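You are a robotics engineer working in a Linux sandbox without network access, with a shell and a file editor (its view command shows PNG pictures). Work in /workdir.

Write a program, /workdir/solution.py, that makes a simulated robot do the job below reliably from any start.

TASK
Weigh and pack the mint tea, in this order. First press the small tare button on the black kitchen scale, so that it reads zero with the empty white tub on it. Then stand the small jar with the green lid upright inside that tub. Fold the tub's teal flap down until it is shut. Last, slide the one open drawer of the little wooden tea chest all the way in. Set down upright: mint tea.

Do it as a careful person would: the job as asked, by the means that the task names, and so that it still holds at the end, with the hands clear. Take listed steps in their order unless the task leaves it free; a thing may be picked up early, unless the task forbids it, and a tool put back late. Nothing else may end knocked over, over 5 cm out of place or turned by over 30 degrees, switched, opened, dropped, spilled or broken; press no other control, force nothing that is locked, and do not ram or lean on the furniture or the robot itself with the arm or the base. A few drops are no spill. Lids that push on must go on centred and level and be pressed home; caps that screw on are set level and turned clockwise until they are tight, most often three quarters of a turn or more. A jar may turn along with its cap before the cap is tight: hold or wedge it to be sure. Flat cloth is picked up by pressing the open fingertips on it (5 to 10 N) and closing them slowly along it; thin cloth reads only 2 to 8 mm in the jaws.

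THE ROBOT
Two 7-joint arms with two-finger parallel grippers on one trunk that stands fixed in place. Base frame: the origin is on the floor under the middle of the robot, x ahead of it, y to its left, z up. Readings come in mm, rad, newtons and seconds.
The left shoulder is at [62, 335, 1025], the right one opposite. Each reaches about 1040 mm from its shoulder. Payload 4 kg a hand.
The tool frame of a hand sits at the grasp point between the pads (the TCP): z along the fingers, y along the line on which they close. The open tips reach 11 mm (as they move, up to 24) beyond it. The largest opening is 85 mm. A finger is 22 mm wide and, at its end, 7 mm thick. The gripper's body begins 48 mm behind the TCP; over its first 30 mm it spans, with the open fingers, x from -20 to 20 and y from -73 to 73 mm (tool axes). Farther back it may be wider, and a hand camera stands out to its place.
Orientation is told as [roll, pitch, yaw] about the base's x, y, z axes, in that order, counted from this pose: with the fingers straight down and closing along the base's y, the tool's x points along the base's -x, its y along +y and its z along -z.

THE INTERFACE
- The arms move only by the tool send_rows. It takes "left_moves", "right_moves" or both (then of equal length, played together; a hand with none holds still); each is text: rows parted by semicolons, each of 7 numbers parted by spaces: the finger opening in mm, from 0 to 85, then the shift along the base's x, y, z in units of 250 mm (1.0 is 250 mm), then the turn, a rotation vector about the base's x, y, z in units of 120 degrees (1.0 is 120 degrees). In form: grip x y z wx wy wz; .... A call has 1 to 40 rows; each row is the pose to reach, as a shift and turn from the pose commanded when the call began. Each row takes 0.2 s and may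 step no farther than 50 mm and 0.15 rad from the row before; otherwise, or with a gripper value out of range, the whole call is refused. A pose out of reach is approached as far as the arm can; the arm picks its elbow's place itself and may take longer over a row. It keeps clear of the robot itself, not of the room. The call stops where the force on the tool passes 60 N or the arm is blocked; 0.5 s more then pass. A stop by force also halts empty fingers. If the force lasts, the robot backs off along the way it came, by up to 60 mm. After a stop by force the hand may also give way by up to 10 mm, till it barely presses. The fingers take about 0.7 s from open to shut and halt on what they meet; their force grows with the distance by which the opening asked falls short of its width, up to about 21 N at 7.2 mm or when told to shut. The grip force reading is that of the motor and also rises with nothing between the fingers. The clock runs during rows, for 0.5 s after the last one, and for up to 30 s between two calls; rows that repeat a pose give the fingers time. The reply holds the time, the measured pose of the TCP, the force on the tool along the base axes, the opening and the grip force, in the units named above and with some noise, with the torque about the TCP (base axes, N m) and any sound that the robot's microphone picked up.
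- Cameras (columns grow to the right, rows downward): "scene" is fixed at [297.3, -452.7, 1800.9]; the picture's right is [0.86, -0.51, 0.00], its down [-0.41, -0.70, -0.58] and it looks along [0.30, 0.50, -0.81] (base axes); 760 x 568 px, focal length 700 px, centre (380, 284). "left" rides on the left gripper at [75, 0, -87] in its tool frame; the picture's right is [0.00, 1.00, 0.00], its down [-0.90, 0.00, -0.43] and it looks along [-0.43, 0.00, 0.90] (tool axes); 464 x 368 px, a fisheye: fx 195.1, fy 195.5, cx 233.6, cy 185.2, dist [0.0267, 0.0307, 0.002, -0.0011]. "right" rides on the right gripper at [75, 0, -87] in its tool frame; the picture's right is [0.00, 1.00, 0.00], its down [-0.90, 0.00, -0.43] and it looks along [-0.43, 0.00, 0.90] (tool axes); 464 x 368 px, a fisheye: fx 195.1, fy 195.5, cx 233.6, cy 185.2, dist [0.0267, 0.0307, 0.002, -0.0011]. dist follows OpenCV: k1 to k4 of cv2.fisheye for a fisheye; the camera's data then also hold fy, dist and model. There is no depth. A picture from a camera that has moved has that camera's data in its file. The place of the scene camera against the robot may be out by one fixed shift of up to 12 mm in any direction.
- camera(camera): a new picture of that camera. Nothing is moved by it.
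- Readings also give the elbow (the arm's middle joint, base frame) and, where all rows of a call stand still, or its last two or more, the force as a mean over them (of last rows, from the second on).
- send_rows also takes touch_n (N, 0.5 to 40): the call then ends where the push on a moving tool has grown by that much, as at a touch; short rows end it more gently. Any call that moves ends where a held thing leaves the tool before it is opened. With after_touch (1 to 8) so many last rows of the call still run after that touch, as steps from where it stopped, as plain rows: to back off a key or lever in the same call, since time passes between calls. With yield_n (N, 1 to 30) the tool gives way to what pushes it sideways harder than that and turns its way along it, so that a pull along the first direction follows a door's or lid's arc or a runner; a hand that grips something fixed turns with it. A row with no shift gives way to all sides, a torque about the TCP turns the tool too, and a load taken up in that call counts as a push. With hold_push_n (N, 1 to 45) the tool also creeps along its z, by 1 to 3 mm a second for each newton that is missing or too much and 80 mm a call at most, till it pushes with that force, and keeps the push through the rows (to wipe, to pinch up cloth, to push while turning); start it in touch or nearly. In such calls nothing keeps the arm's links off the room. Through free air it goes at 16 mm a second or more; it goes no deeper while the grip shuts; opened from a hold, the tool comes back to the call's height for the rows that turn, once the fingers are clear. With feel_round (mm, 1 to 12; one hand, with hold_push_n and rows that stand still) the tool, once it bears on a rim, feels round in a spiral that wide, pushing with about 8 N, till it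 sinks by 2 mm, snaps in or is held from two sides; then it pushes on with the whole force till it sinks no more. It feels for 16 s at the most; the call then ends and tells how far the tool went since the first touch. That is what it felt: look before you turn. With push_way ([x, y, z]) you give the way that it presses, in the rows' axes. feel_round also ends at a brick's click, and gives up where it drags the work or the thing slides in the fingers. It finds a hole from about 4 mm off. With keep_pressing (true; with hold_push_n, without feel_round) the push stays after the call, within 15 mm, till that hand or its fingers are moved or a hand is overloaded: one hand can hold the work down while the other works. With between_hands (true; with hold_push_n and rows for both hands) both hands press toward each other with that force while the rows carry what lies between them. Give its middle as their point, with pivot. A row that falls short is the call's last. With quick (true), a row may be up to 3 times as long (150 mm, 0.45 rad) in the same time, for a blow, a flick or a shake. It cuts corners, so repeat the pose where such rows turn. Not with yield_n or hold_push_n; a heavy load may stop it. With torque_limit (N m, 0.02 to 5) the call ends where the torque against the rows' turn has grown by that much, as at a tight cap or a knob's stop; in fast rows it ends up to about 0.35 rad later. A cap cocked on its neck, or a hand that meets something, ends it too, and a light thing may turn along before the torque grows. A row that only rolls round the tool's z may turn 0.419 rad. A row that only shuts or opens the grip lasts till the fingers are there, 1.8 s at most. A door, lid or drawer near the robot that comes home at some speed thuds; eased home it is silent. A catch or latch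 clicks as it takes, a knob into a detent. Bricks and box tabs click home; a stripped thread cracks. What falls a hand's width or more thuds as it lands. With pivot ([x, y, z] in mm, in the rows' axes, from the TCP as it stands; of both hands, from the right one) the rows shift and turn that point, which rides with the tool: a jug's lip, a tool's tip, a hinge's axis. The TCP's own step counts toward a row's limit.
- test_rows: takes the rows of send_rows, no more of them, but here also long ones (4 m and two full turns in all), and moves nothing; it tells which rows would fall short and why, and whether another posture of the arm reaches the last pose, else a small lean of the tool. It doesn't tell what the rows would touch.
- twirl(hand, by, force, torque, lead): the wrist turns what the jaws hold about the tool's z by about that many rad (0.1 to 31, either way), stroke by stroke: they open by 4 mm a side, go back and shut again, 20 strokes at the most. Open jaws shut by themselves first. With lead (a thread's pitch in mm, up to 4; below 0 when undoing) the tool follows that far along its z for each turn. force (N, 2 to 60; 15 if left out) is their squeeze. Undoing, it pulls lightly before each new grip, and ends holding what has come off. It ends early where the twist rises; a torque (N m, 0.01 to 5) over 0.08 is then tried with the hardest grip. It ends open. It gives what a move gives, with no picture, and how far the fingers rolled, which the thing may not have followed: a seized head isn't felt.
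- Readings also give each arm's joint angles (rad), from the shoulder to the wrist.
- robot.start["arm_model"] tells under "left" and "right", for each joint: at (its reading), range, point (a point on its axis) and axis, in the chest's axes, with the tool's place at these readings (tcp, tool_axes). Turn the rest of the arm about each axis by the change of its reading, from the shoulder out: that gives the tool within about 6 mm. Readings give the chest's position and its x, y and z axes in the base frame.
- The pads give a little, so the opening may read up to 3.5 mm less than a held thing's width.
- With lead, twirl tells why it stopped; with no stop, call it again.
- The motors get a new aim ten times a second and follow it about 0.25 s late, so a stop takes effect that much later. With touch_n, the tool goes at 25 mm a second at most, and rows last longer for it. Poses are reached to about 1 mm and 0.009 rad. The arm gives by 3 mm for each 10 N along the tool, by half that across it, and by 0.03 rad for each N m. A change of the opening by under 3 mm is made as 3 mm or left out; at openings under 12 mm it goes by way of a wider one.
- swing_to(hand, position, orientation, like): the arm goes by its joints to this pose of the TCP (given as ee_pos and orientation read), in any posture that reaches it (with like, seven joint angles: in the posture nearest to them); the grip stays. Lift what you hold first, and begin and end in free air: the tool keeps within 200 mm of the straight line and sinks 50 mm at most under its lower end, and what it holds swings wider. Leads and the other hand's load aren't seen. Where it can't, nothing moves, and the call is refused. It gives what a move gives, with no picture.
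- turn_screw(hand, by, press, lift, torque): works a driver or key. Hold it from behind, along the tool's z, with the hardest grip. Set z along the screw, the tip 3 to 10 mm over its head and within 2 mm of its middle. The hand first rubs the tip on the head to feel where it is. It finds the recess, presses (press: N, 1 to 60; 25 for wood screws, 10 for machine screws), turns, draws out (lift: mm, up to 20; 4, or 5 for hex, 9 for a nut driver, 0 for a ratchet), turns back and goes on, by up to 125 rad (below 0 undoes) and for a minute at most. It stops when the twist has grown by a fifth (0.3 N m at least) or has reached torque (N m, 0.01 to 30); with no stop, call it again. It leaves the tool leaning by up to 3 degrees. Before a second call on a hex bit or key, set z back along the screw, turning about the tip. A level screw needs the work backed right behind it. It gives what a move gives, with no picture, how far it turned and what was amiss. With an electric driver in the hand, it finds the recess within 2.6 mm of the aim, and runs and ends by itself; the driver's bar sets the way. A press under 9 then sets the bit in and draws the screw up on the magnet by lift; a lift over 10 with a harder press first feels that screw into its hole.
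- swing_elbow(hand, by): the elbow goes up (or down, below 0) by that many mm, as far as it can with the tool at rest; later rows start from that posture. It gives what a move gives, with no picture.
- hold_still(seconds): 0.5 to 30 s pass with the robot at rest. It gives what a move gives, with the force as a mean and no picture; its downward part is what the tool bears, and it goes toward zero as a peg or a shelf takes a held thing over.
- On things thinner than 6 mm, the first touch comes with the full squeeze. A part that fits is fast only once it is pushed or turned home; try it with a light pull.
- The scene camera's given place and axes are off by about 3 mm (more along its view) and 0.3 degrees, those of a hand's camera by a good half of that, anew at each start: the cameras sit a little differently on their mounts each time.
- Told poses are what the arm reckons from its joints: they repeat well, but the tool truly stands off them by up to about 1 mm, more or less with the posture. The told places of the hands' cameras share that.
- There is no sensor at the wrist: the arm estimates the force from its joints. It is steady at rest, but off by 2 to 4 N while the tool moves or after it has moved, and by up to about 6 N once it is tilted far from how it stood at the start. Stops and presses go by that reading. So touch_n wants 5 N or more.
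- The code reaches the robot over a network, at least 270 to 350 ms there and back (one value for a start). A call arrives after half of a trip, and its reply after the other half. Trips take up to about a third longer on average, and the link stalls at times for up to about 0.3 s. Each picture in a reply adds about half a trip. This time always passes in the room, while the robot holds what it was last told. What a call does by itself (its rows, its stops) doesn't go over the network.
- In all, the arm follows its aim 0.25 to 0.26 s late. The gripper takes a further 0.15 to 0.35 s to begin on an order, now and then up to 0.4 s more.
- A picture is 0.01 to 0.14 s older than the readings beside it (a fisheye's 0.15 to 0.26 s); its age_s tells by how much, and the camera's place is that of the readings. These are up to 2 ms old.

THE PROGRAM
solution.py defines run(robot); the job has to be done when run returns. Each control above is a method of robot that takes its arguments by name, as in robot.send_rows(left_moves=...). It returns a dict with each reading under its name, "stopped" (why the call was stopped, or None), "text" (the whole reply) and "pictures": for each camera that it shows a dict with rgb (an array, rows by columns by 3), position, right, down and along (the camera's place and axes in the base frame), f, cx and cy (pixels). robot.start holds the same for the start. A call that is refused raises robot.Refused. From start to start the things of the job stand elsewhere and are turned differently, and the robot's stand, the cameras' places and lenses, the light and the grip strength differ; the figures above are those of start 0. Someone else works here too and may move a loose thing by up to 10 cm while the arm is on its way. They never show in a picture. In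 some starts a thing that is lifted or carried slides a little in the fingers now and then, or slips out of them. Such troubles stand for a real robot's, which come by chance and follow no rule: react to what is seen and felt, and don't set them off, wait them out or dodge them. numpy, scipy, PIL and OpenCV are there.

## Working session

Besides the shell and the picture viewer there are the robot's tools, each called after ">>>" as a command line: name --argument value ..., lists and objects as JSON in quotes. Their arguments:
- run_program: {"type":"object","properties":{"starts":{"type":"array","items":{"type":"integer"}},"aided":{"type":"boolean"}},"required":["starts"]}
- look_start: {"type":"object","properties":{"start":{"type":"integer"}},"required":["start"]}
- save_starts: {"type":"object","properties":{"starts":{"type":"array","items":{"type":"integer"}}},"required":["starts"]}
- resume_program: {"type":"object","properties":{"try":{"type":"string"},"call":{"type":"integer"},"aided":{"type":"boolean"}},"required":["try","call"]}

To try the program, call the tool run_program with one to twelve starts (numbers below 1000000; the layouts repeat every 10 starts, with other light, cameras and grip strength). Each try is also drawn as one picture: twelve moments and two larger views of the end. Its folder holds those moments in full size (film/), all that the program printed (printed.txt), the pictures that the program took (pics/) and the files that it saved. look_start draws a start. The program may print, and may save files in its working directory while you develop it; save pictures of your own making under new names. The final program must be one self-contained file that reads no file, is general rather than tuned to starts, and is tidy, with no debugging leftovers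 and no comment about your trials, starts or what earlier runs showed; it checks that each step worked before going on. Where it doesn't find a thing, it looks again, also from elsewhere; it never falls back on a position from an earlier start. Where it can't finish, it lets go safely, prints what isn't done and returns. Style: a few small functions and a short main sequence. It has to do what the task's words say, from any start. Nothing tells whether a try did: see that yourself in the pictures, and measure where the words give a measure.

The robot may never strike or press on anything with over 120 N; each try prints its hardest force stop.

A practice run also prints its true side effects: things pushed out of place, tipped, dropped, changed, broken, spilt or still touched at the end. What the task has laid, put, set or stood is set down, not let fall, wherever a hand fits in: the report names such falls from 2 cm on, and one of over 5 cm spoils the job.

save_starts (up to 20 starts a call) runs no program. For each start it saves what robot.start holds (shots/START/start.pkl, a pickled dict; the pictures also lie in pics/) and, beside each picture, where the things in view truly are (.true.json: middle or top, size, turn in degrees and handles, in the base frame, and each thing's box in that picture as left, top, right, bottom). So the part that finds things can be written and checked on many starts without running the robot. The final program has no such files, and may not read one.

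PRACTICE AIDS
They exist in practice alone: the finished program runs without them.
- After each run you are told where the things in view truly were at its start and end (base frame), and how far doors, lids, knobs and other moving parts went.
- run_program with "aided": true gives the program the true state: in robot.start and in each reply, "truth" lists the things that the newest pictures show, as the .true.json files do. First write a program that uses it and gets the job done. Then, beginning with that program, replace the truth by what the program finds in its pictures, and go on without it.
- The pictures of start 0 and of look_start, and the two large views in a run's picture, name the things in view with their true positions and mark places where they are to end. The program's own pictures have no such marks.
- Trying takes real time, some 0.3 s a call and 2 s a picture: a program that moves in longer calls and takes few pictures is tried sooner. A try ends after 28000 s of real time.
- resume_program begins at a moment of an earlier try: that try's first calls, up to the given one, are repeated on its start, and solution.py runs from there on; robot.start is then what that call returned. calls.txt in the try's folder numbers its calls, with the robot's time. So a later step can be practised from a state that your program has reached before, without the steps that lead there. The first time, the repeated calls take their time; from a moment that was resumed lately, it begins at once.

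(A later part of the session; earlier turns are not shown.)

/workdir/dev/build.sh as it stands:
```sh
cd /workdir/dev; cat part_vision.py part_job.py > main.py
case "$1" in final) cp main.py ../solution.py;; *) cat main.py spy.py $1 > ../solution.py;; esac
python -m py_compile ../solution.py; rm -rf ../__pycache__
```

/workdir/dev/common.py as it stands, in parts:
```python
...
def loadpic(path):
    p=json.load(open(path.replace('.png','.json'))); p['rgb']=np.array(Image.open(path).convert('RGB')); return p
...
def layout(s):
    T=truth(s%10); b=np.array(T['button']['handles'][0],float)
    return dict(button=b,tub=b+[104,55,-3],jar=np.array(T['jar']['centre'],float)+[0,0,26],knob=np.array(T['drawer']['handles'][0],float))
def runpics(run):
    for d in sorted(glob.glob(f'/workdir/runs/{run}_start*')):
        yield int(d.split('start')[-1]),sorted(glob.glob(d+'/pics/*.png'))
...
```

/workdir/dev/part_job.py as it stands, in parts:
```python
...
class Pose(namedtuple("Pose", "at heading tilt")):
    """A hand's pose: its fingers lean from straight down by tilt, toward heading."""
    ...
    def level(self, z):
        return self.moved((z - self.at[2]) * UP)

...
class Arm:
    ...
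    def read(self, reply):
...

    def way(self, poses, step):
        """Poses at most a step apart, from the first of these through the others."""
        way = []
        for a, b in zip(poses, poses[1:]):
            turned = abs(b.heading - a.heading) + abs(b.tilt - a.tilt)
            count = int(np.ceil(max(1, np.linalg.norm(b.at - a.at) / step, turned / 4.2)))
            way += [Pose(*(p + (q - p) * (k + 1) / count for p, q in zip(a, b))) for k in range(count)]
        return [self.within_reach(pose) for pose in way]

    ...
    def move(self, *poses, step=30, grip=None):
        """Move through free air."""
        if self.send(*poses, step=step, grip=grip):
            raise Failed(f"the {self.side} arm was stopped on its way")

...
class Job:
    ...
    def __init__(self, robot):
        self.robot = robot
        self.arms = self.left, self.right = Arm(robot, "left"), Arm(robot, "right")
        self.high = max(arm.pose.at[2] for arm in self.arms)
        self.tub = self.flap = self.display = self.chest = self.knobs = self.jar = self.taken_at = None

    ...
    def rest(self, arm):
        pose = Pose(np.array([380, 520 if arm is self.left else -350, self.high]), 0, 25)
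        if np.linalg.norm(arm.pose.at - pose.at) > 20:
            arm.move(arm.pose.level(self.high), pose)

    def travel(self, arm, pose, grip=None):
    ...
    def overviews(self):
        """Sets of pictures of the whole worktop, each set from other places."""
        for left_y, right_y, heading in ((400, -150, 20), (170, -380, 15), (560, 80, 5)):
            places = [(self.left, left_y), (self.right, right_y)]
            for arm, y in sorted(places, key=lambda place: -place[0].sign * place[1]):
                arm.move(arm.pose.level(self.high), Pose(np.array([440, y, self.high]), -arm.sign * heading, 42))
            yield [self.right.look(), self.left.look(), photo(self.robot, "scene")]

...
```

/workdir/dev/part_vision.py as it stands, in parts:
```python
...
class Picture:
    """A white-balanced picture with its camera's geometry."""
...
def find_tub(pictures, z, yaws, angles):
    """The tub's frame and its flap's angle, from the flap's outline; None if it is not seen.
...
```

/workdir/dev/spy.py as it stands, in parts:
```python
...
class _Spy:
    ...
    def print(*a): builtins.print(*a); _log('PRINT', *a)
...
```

```bash
cd /workdir/dev && python -c "
from common import *
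exec(open('part_vision.py').read())
for s,fs in runpics('014'):
    if s==20: continue
    out=[]
    for k,f in enumerate(fs[3:],1):
        if ('right' in f or 'left' in f) and k>3:
            p=Picture(loadpic(f))
            r=find_tub([p],958,[0],(105,50,0))
            if r: out.append(f\"{k}:{np.round(r[0].origin[:2]-layout(s)['tub'][:2],0)} y{r[0].yaw:.1f} a{r[1]:.0f}\")
    print(s,' | '.join(out))
"
```

```text
21 4:[1. 2.] y-0.3 a106 | 5:[2. 1.] y-0.2 a106 | 8:[1. 2.] y-0.3 a106 | 9:[1. 1.] y0.5 a105 | 12:[2. 2.] y-0.2 a106 | 13:[1. 0.] y0.7 a105 | 16:[-2.  0.] y-0.1 a106 | 17:[2. 1.] y-0.3 a106 | 18:[2. 2.] y-0.3 a106 | 19:[1. 2.] y-0.5 a9 | 20:[ 4. -1.] y-0.1 a-2 | 21:[ 3. -1.] y-0.5 a-2
22 4:[-1. -2.] y-0.1 a106 | 5:[-1. -2.] y0.0 a105 | 8:[-1. -2.] y-0.0 a105 | 9:[-5. -4.] y-1.4 a106 | 12:[-0. -2.] y0.0 a106 | 13:[-1. -2.] y-0.0 a106 | 14:[-1. -2.] y-0.0 a106 | 15:[-3. -3.] y-0.5 a9 | 16:[ 3. -4.] y-1.6 a1
23 4:[ 2. -1.] y0.2 a105 | 5:[ 2. -0.] y0.2 a105 | 6:[0. 1.] y1.3 a94 | 8:[ 2. -1.] y0.2 a105 | 9:[17.  4.] y1.8 a104 | 12:[-0.  2.] y-0.0 a105 | 13:[ 1. -1.] y0.1 a105 | 14:[ 1. -0.] y0.1 a105 | 15:[-1.  0.] y-0.7 a9 | 16:[-3. -5.] y-0.0 a-0
24 4:[ 3. -5.] y0.2 a105 | 5:[ 3. -6.] y0.3 a105 | 8:[ 3. -6.] y0.3 a105 | 12:[ 3. -1.] y0.0 a105 | 13:[ 2. -6.] y0.3 a105 | 14:[ 2. -6.] y0.1 a105 | 15:[-1. -6.] y-0.8 a7 | 16:[-5. -3.] y-0.7 a-1
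25 4:[ 0. -0.] y0.1 a106 | 5:[ 1. -0.] y0.2 a106 | 8:[ 1. -1.] y0.2 a106 | 9:[-3.  3.] y-0.2 a104 | 12:[-0. -1.] y0.1 a106 | 13:[ 0. -1.] y0.2 a106 | 14:[ 1. -1.] y0.2 a106 | 15:[-2. -1.] y-0.5 a8 | 16:[-1. -1.] y0.5 a-1
26 4:[-0. -0.] y-0.0 a106 | 5:[-0. -1.] y-0.0 a106 | 8:[-0. -1.] y-0.2 a106 | 9:[-2. -2.] y-0.5 a106 | 12:[-1. -0.] y0.3 a105 | 13:[-0. -1.] y-0.1 a106 | 14:[ 0. -1.] y-0.2 a106 | 15:[-2. -2.] y-0.6 a7 | 16:[-2.  4.] y-0.2 a-2 | 17:[-2.  3.] y-0.5 a-3
27 4:[ 1. -2.] y0.4 a105 | 5:[ 1. -2.] y0.2 a105 | 8:[ 1. -2.] y0.3 a105 | 12:[ 1. -2.] y0.3 a105 | 14:[-4.  2.] y-3.1 a11 | 16:[-3.  1.] y-0.1 a104 | 17:[ 1. -2.] y0.2 a105 | 18:[ 1. -3.] y0.4 a105 | 19:[ 0. -2.] y-0.6 a7 | 20:[ 2. -3.] y-0.8 a-1
28 4:[ 1. -0.] y0.3 a104 | 5:[ 1. -1.] y0.5 a104 | 8:[ 2. -1.] y0.4 a105 | 9:[-0.  0.] y-0.8 a107 | 12:[-2.  1.] y-0.1 a104 | 13:[ 1. -1.] y0.4 a105 | 14:[ 2. -1.] y0.4 a105 | 15:[-1. -1.] y-0.3 a8
29 4:[-0.  0.] y0.4 a105 | 5:[-0. -0.] y0.3 a105 | 6:[1. 1.] y0.3 a121 | 8:[-0. -0.] y0.3 a105 | 9:[-2.  2.] y-0.7 a105 | 10:[10.  2.] y-0.4 a-6 | 12:[-3.  1.] y-0.2 a104 | 13:[ 0. -0.] y0.3 a105 | 14:[ 0. -0.] y0.3 a105 | 15:[6. 1.] y1.3 a3 | 16:[10. -1.] y2.3 a-1
```

View /workdir/runs/014_start29/film.png

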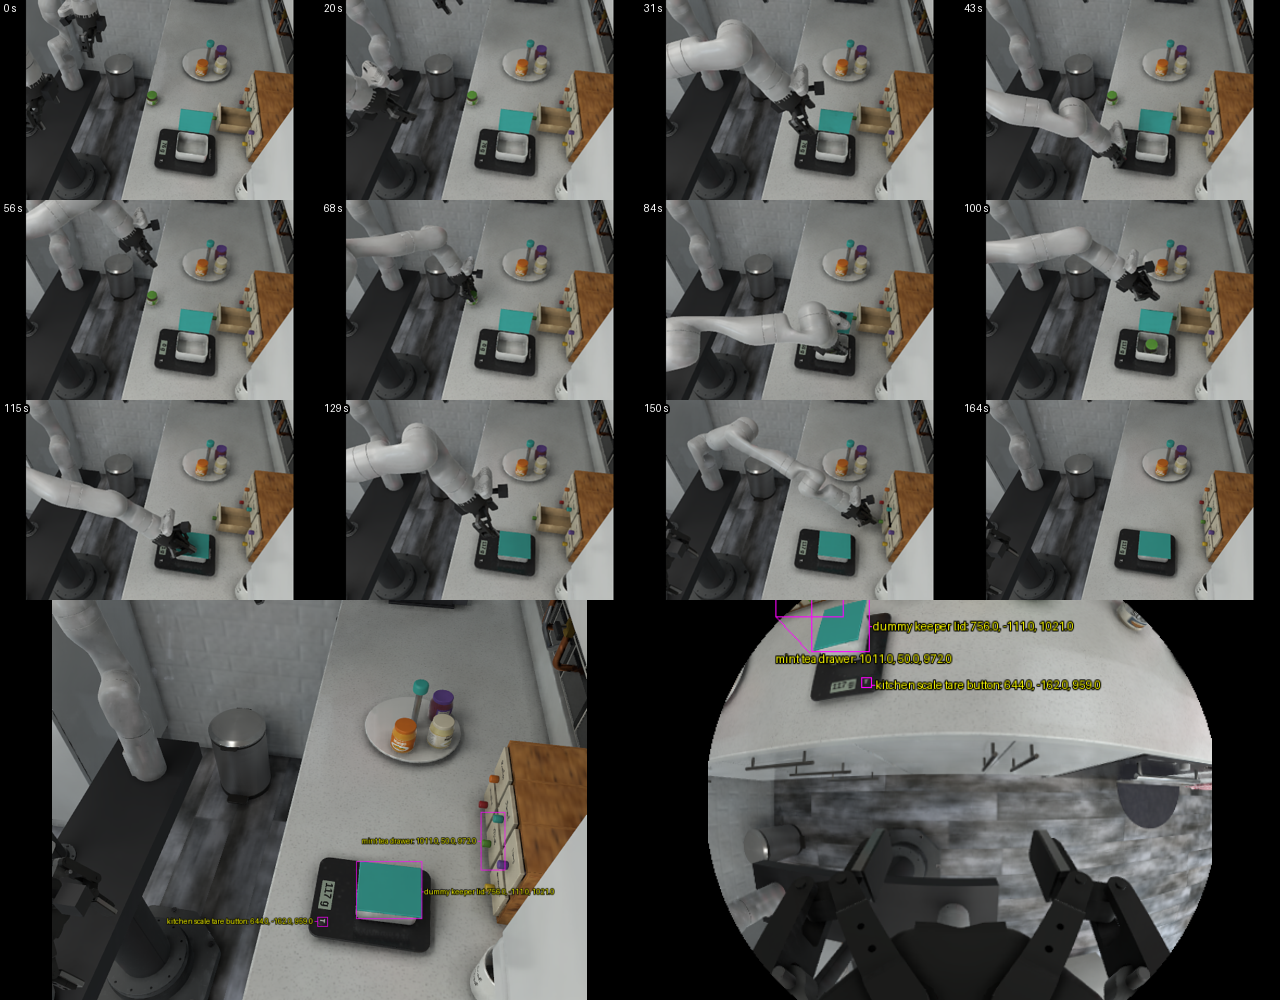

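```bash
cd /workdir/dev && python - <<'E'
s=open('part_job.py').read()
s=s.replace("self.high = max(arm.pose.at[2] for arm in self.arms)","self.high = min(arm.pose.at[2] for arm in self.arms)")
old="""                arm.move(arm.pose.level(self.high), Pose(np.array([440, y, self.high]), -arm.sign * heading, 42))
"""
new="""                arm.move(*arm.up_to(self.high), Pose(np.array([440, y, self.high]), -arm.sign * heading, 42))
"""
assert old in s
s=s.replace(old,new)
old="""            arm.move(arm.pose.level(self.high), pose)
"""
new="""            arm.move(*arm.up_to(self.high), pose)
"""
assert old in s
s=s.replace(old,new)
old="""    def way(self, poses, step):
"""
new="""    def up_to(self, z):
        \"\"\"Poses that go straight to a height, then face forward, since the wrist cannot lean backward.\"\"\"
        above = self.pose.level(z)
        return above, above._replace(heading=np.clip(above.heading, -80, 80))

    def way(self, poses, step):
"""
s=s.replace(old,new)
open('part_job.py','w').write(s)
E
cat ../runs/002_start0/calls.txt | cut -c1-200 | sed -n 15,45p; cat ../runs/002_start0/printed.txt | tail -40 | cut -c1-250
```

```text
15 24.0 s camera
16 29.0 s send_rows
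17 29.3 s camera
18 31.9 s send_rows
19 32.2 s camera
20 34.2 s send_rows
21 34.5 s camera
22 37.0 s send_rows
23 37.4 s camera
24 39.0 s send_rows
25 39.3 s camera
26 41.1 s send_rows
27 41.5 s camera
28 42.0 s camera
29 49.0 s send_rows
30 49.4 s camera
31 51.4 s send_rows
32 51.7 s camera
33 52.2 s camera
34 54.2 s send_rows
35 54.6 s camera
36 58.0 s send_rows
37 58.3 s camera
38 60.7 s send_rows
39 61.0 s camera
40 62.9 s send_rows
41 63.2 s camera
42 64.8 s send_rows
43 65.1 s camera
44 66.7 s send_rows
45 67.1 s camera
place right t 51.4 pos [ 592.8 -180.4 1017.8] err [-0.2 -0.4 16.8] 0.3 F [0.2 0.3 2.4] gap 0.0 q [0.065, 0.269, -0.164, 1.841, -0.201, 0.443, 0.382] elbow [171.1, -328.1, 1430.8] stop stopped in row 5 (right hand): the force on the tool changed by as
    {'button': ([489.0, -235.0, 959.0], -0.0), 'jar': ([685.0, 123.0, 966.0], 0), 'lid': ([585.0, -247.0, 1024.0], 2.6), 'drawer': ([846.0, 50.0, 972.0], 115.0), 'tub': ([586.0, -242.0, 988.0], 0), 'scale': ([575.0, -180.0, 949.0], 0), 'used tea mug'
    {'button': ([489.0, -235.0, 959.0], -0.0), 'jar': ([685.0, 123.0, 966.0], 0), 'lid': ([585.0, -247.0, 1024.0], 2.6), 'drawer': ([846.0, 50.0, 972.0], 115.0), 'tub': ([586.0, -242.0, 988.0], 0), 'scale': ([575.0, -180.0, 949.0], 0), 'used tea mug'
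 right t 54.2 pos [ 592.9 -180.  1017.3] err [ 0.1  0.4 -0.5] 0.1 F [ 1.5 -1.2  0.9] gap 58.3 q [0.065, 0.269, -0.164, 1.841, -0.201, 0.442, 0.382] elbow [171.1, -328.1, 1430.8] stop None [] ["right joints allow a turn about the tool's z of: [4.189, 
    {'button': ([489.0, -235.0, 959.0], -0.0), 'jar': ([685.0, 123.0, 966.0], 0), 'lid': ([586.0, -274.0, 1023.0], 2.6), 'drawer': ([846.0, 50.0, 972.0], 115.0), 'tub': ([587.0, -266.0, 988.0], 4), 'scale': ([575.0, -180.0, 949.0], 0), 'used tea mug'
 right t 58.0 pos [ 593.1 -190.  1187.9] err [0.2 0.  0.6] 0.1 F [ 0.2 -2.2 -1.2] gap 58.3 q [0.065, 0.154, -0.127, 1.417, -0.148, 0.977, 0.297] elbow [124.0, -331.1, 1440.9] stop None [] ["right joints allow a turn about the tool's z of: [3.491, -2.
    {'button': ([489.0, -235.0, 959.0], -0.0), 'jar': ([685.0, 123.0, 966.0], 0), 'lid': ([577.0, -322.0, 1012.0], 2.6), 'drawer': ([846.0, 50.0, 972.0], 115.0), 'tub': ([577.0, -308.0, 979.0], 13), 'scale': ([575.0, -180.0, 949.0], 0), 'used tea mug
 right t 60.7 pos [ 581.7  -90.5 1111.4] err [-0.2  0.9  0.6] 0.1 F [-0.1 -1.3  0.4] gap 0.0 q [0.51, 0.297, -0.002, 1.408, 0.187, 0.977, -0.401] elbow [169.9, -274.8, 1426.9] stop None [] ["right joints allow a turn about the tool's z of: [3.491, -4
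    {'button': ([489.0, -235.0, 959.0], -0.0), 'jar': ([685.0, 123.0, 966.0], 0), 'lid': ([577.0, -322.0, 1012.0], 2.6), 'drawer': ([846.0, 50.0, 972.0], 115.0), 'tub': ([577.0, -308.0, 979.0], 13), 'scale': ([575.0, -180.0, 949.0], 0), 'used tea mug
flap right t 62.9 pos [ 581.8 -115.7 1120.6] err [-0.1 -0.9 -1. ] 0.2 F [-1.   0.4  0.7] gap 0.0 q [0.457, 0.267, -0.002, 1.421, 0.155, 0.988, -0.337] elbow [161.9, -285.9, 1431.0] stop None [] ["right joints allow a turn about the tool's z of: [3.66
    {'button': ([489.0, -235.0, 959.0], -0.0), 'jar': ([685.0, 123.0, 966.0], 0), 'lid': ([577.0, -322.0, 1012.0], 2.6), 'drawer': ([846.0, 50.0, 972.0], 115.0), 'tub': ([577.0, -308.0, 979.0], 13), 'scale': ([575.0, -180.0, 949.0], 0), 'used tea mug
flap right t 64.8 pos [ 581.7 -136.4 1125.3] err [-0.2 -0.3  0.7] 0.4 F [ 1.3 -1.3  1. ] gap 0.0 q [0.419, 0.246, 0.005, 1.435, 0.134, 0.991, -0.295] elbow [156.1, -292.9, 1433.0] stop None [] ["right joints allow a turn about the tool's z of: [2.967
    {'button': ([489.0, -235.0, 959.0], -0.0), 'jar': ([685.0, 123.0, 966.0], 0), 'lid': ([577.0, -322.0, 1012.0], 2.6), 'drawer': ([846.0, 50.0, 972.0], 115.0), 'tub': ([577.0, -308.0, 979.0], 13), 'scale': ([575.0, -180.0, 949.0], 0), 'used tea mug
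flap right t 66.7 pos [ 582.3 -157.4 1121.7] err [ 0.4  0.1 -0.3] 0.2 F [0.  0.3 0.3] gap 0.0 q [0.37, 0.227, 0.007, 1.468, 0.103, 0.969, -0.227] elbow [151.0, -301.1, 1435.1] stop None [] ["right joints allow a turn about the tool's z of: [2.967, -3
    {'button': ([489.0, -235.0, 959.0], -0.0), 'jar': ([685.0, 123.0, 966.0], 0), 'lid': ([577.0, -322.0, 1012.0], 2.6), 'drawer': ([846.0, 50.0, 972.0], 115.0), 'tub': ([577.0, -308.0, 979.0], 13), 'scale': ([575.0, -180.0, 949.0], 0), 'used tea mug
flap right t 68.7 pos [ 582.4 -177.3 1113.8] err [ 0.5  0.1 -0.1] 0.3 F [-1.2 -2.4 -0.6] gap 0.0 q [0.335, 0.213, 0.014, 1.515, 0.087, 0.93, -0.185] elbow [146.0, -306.0, 1435.9] stop None [] ["right joints allow a turn about the tool's z of: [2.967,
    {'button': ([489.0, -235.0, 959.0], -0.0), 'jar': ([685.0, 123.0, 966.0], 0), 'lid': ([577.0, -322.0, 1012.0], 2.6), 'drawer': ([846.0, 50.0, 972.0], 115.0), 'tub': ([577.0, -308.0, 979.0], 13), 'scale': ([575.0, -180.0, 949.0], 0), 'used tea mug
flap right t 70.6 pos [ 581.  -194.6 1100.8] err [-0.9  0.  -0.2] 0.3 F [ 0.4 -1.6  1.3] gap 0.0 q [0.298, 0.204, 0.019, 1.569, 0.065, 0.883, -0.138] elbow [143.0, -310.2, 1436.9] stop None [] ["right joints allow a turn about the tool's z of: [3.142
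    {'button': ([489.0, -235.0, 959.0], -0.0), 'jar': ([685.0, 123.0, 966.0], 0), 'lid': ([577.0, -322.0, 1012.0], 2.6), 'drawer': ([846.0, 50.0, 972.0], 115.0), 'tub': ([577.0, -308.0, 979.0], 13), 'scale': ([575.0, -180.0, 949.0], 0), 'used tea mug
flap right t 72.6 pos [ 582.3 -207.7 1084.5] err [0.4 0.2 0.4] 0.4 F [-1.4 -1.9  0.3] gap 0.0 q [0.257, 0.209, 0.019, 1.611, 0.03, 0.838, -0.075] elbow [146.2, -312.8, 1436.0] stop None [] ["right joints allow a turn about the tool's z of: [3.142, -3
    {'button': ([489.0, -235.0, 959.0], -0.0), 'jar': ([685.0, 123.0, 966.0], 0), 'lid': ([577.0, -322.0, 1012.0], 2.6), 'drawer': ([846.0, 50.0, 972.0], 115.0), 'tub': ([577.0, -308.0, 979.0], 13), 'scale': ([575.0, -180.0, 949.0], 0), 'used tea mug
flap right t 74.7 pos [ 582.  -216.9 1063.9] err [ 0.1 -0.6 -0.4] 0.2 F [-0.7 -1.5  0.9] gap 0.0 q [0.241, 0.216, 0.021, 1.674, 0.023, 0.763, -0.059] elbow [149.0, -313.9, 1436.0] stop None [] ["right joints allow a turn about the tool's z of: [3.84,
    {'button': ([489.0, -235.0, 959.0], -0.0), 'jar': ([685.0, 123.0, 966.0], 0), 'lid': ([577.0, -322.0, 1012.0], 2.6), 'drawer': ([846.0, 50.0, 972.0], 115.0), 'tub': ([577.0, -308.0, 979.0], 13), 'scale': ([575.0, -180.0, 949.0], 0), 'used tea mug
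flap press right t 78.7 pos [ 582.2 -218.1 1037.8] err [ 0.3  0.9 -0.4] 0.1 F [-0.6 -0.8  0.6] gap 0.0 q [0.236, 0.237, 0.021, 1.735, 0.021, 0.681, -0.058] elbow [158.1, -311.8, 1434.0] stop None [] ["right joints allow a turn about the tool's z of: 
    {'button': ([489.0, -235.0, 959.0], -0.0), 'jar': ([685.0, 123.0, 966.0], 0), 'lid': ([577.0, -322.0, 1012.0], 2.6), 'drawer': ([846.0, 50.0, 972.0], 115.0), 'tub': ([577.0, -308.0, 979.0], 13), 'scale': ([575.0, -180.0, 949.0], 0), 'used tea mug
 right t 80.6 pos [ 581.4 -218.3 1139.4] err [-0.8 -0.2  1.6] 0.0 F [-1.9 -1.3  0.1] gap 0.0 q [0.234, 0.178, 0.019, 1.478, 0.017, 0.997, -0.049] elbow [133.9, -318.1, 1438.9] stop None [] ["right joints allow a turn about the tool's z of: [3.142, -3
    {'button': ([489.0, -235.0, 959.0], -0.0), 'jar': ([685.0, 123.0, 966.0], 0), 'lid': ([577.0, -322.0, 1012.0], 2.6), 'drawer': ([846.0, 50.0, 972.0], 115.0), 'tub': ([577.0, -308.0, 979.0], 13), 'scale': ([575.0, -180.0, 949.0], 0), 'used tea mug
 right t 83.1 pos [ 450.5 -300.3 1249.4] err [ 0.5 -0.3 -0.6] 0.2 F [-0.9 -0.1 -1.7] gap 0.0 q [0.183, -0.103, 0.065, 1.396, 0.056, 1.41, -0.115] elbow [19.1, -343.2, 1442.9] stop None [] ["right joints allow a turn about the tool's z of: [2.967, -3.
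    {'button': ([489.0, -235.0, 959.0], -0.0), 'jar': ([685.0, 123.0, 966.0], 0), 'lid': ([577.0, -322.0, 1012.0], 2.6), 'drawer': ([846.0, 50.0, 972.0], 115.0), 'tub': ([577.0, -308.0, 979.0], 13), 'scale': ([575.0, -180.0, 949.0], 0), 'used tea mug
 left t 88.2 pos [ 699.9   49.4 1070.7] err [-0.1 -0.6 -0.3] 0.1 F [0.5 0.5 1.5] gap 85.1 q [0.677, 0.461, 0.222, 1.552, 0.511, 0.346, -0.759] elbow [210.1, 215.9, 1400.8] stop None [] ["left joints allow a turn about the tool's z of: [4.363, -3.665]
    {'button': ([489.0, -235.0, 959.0], -0.0), 'jar': ([685.0, 123.0, 966.0], 0), 'lid': ([577.0, -322.0, 1012.0], 2.6), 'drawer': ([846.0, 50.0, 972.0], 115.0), 'tub': ([577.0, -308.0, 979.0], 13), 'scale': ([575.0, -180.0, 949.0], 0), 'used tea mug
 left t 90.7 pos [726.9  53.2 986.5] err [0.  0.  0.1] 0.1 F [0.8 0.4 1.8] gap 0.0 q [0.709, 0.616, 0.339, 1.604, 0.534, 0.127, -0.841] elbow [250.1, 174.8, 1367.0] stop None [] ["left joints allow a turn about the tool's z of: [4.538, -3.84]"]
    {'button': ([489.0, -235.0, 959.0], -0.0), 'jar': ([685.0, 123.0, 966.0], 0), 'lid': ([577.0, -322.0, 1012.0], 2.6), 'drawer': ([846.0, 50.0, 972.0], 115.0), 'tub': ([577.0, -308.0, 979.0], 13), 'scale': ([575.0, -180.0, 949.0], 0), 'used tea mug
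drawer left t 98.6 pos [882.6  50.3 990. ] err [-9.3 -2.9  3.6] 0.6 F [-21.4   2.4   5.5] gap 0.0 q [0.353, 0.927, -0.066, 0.929, 0.44, 0.468, -0.497] elbow [377.1, 219.0, 1278.0] stop None [] ["left joints allow a turn about the tool's z of: [3.84, 
    {'button': ([489.0, -235.0, 959.0], -0.0), 'jar': ([685.0, 123.0, 966.0], 0), 'lid': ([577.0, -322.0, 1012.0], 2.6), 'drawer': ([976.0, 49.0, 972.0], -0.0), 'tub': ([577.0, -308.0, 979.0], 13), 'scale': ([575.0, -180.0, 949.0], 0), 'used tea mug'
    {'button': ([489.0, -235.0, 959.0], -0.0), 'jar': ([685.0, 123.0, 966.0], 0), 'lid': ([577.0, -322.0, 1012.0], 2.6), 'drawer': ([976.0, 49.0, 972.0], -0.0), 'tub': ([577.0, -308.0, 979.0], 13), 'scale': ([575.0, -180.0, 949.0], 0), 'used tea mug'
 left t 101.2 pos [ 811.7   54.2 1046.5] err [ 9.1  3.9 -3.5] 0.6 F [0.1 0.7 2.3] gap 0.0 q [0.426, 0.7, 0.007, 1.199, 0.459, 0.426, -0.585] elbow [309.2, 222.9, 1346.7] stop None [] ["left joints allow a turn about the tool's z of: [4.014, -3.491]"]
    {'button': ([489.0, -235.0, 959.0], -0.0), 'jar': ([685.0, 123.0, 966.0], 0), 'lid': ([577.0, -322.0, 1012.0], 2.6), 'drawer': ([976.0, 49.0, 972.0], 0.0), 'tub': ([577.0, -308.0, 979.0], 13), 'scale': ([575.0, -180.0, 949.0], 0), 'used tea mug':
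 left t 105.7 pos [ 449.9  349.1 1250. ] err [-0.1 -0.9  0. ] 0.3 F [-0.4  0.9  0.6] gap 0.0 q [-0.234, -0.091, -0.056, 1.384, -0.155, 1.435, 0.339] elbow [21.0, 326.0, 1444.2] stop None [] ["left joints allow a turn about the tool's z of: [2.793, -3
    {'button': ([489.0, -235.0, 959.0], -0.0), 'jar': ([685.0, 123.0, 966.0], 0), 'lid': ([577.0, -322.0, 1012.0], 2.6), 'drawer': ([976.0, 49.0, 972.0], 0.0), 'tub': ([577.0, -308.0, 979.0], 13), 'scale': ([575.0, -180.0, 949.0], 0), 'used tea mug':
```

View /workdir/runs/002_start0/film.png

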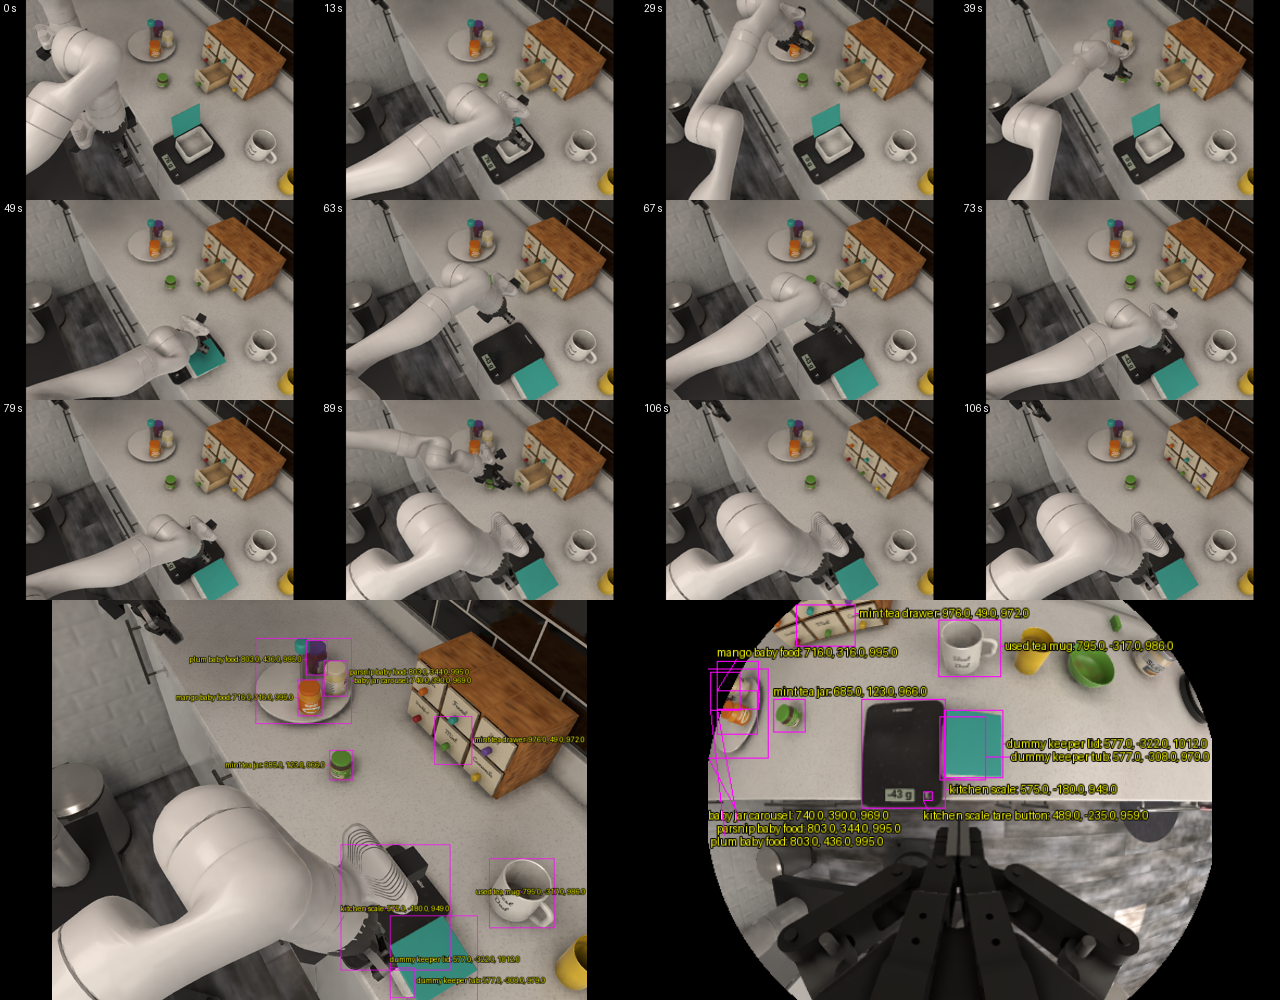

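```bash
cd /workdir/dev && bash build.sh
```

```text
(no output)
```

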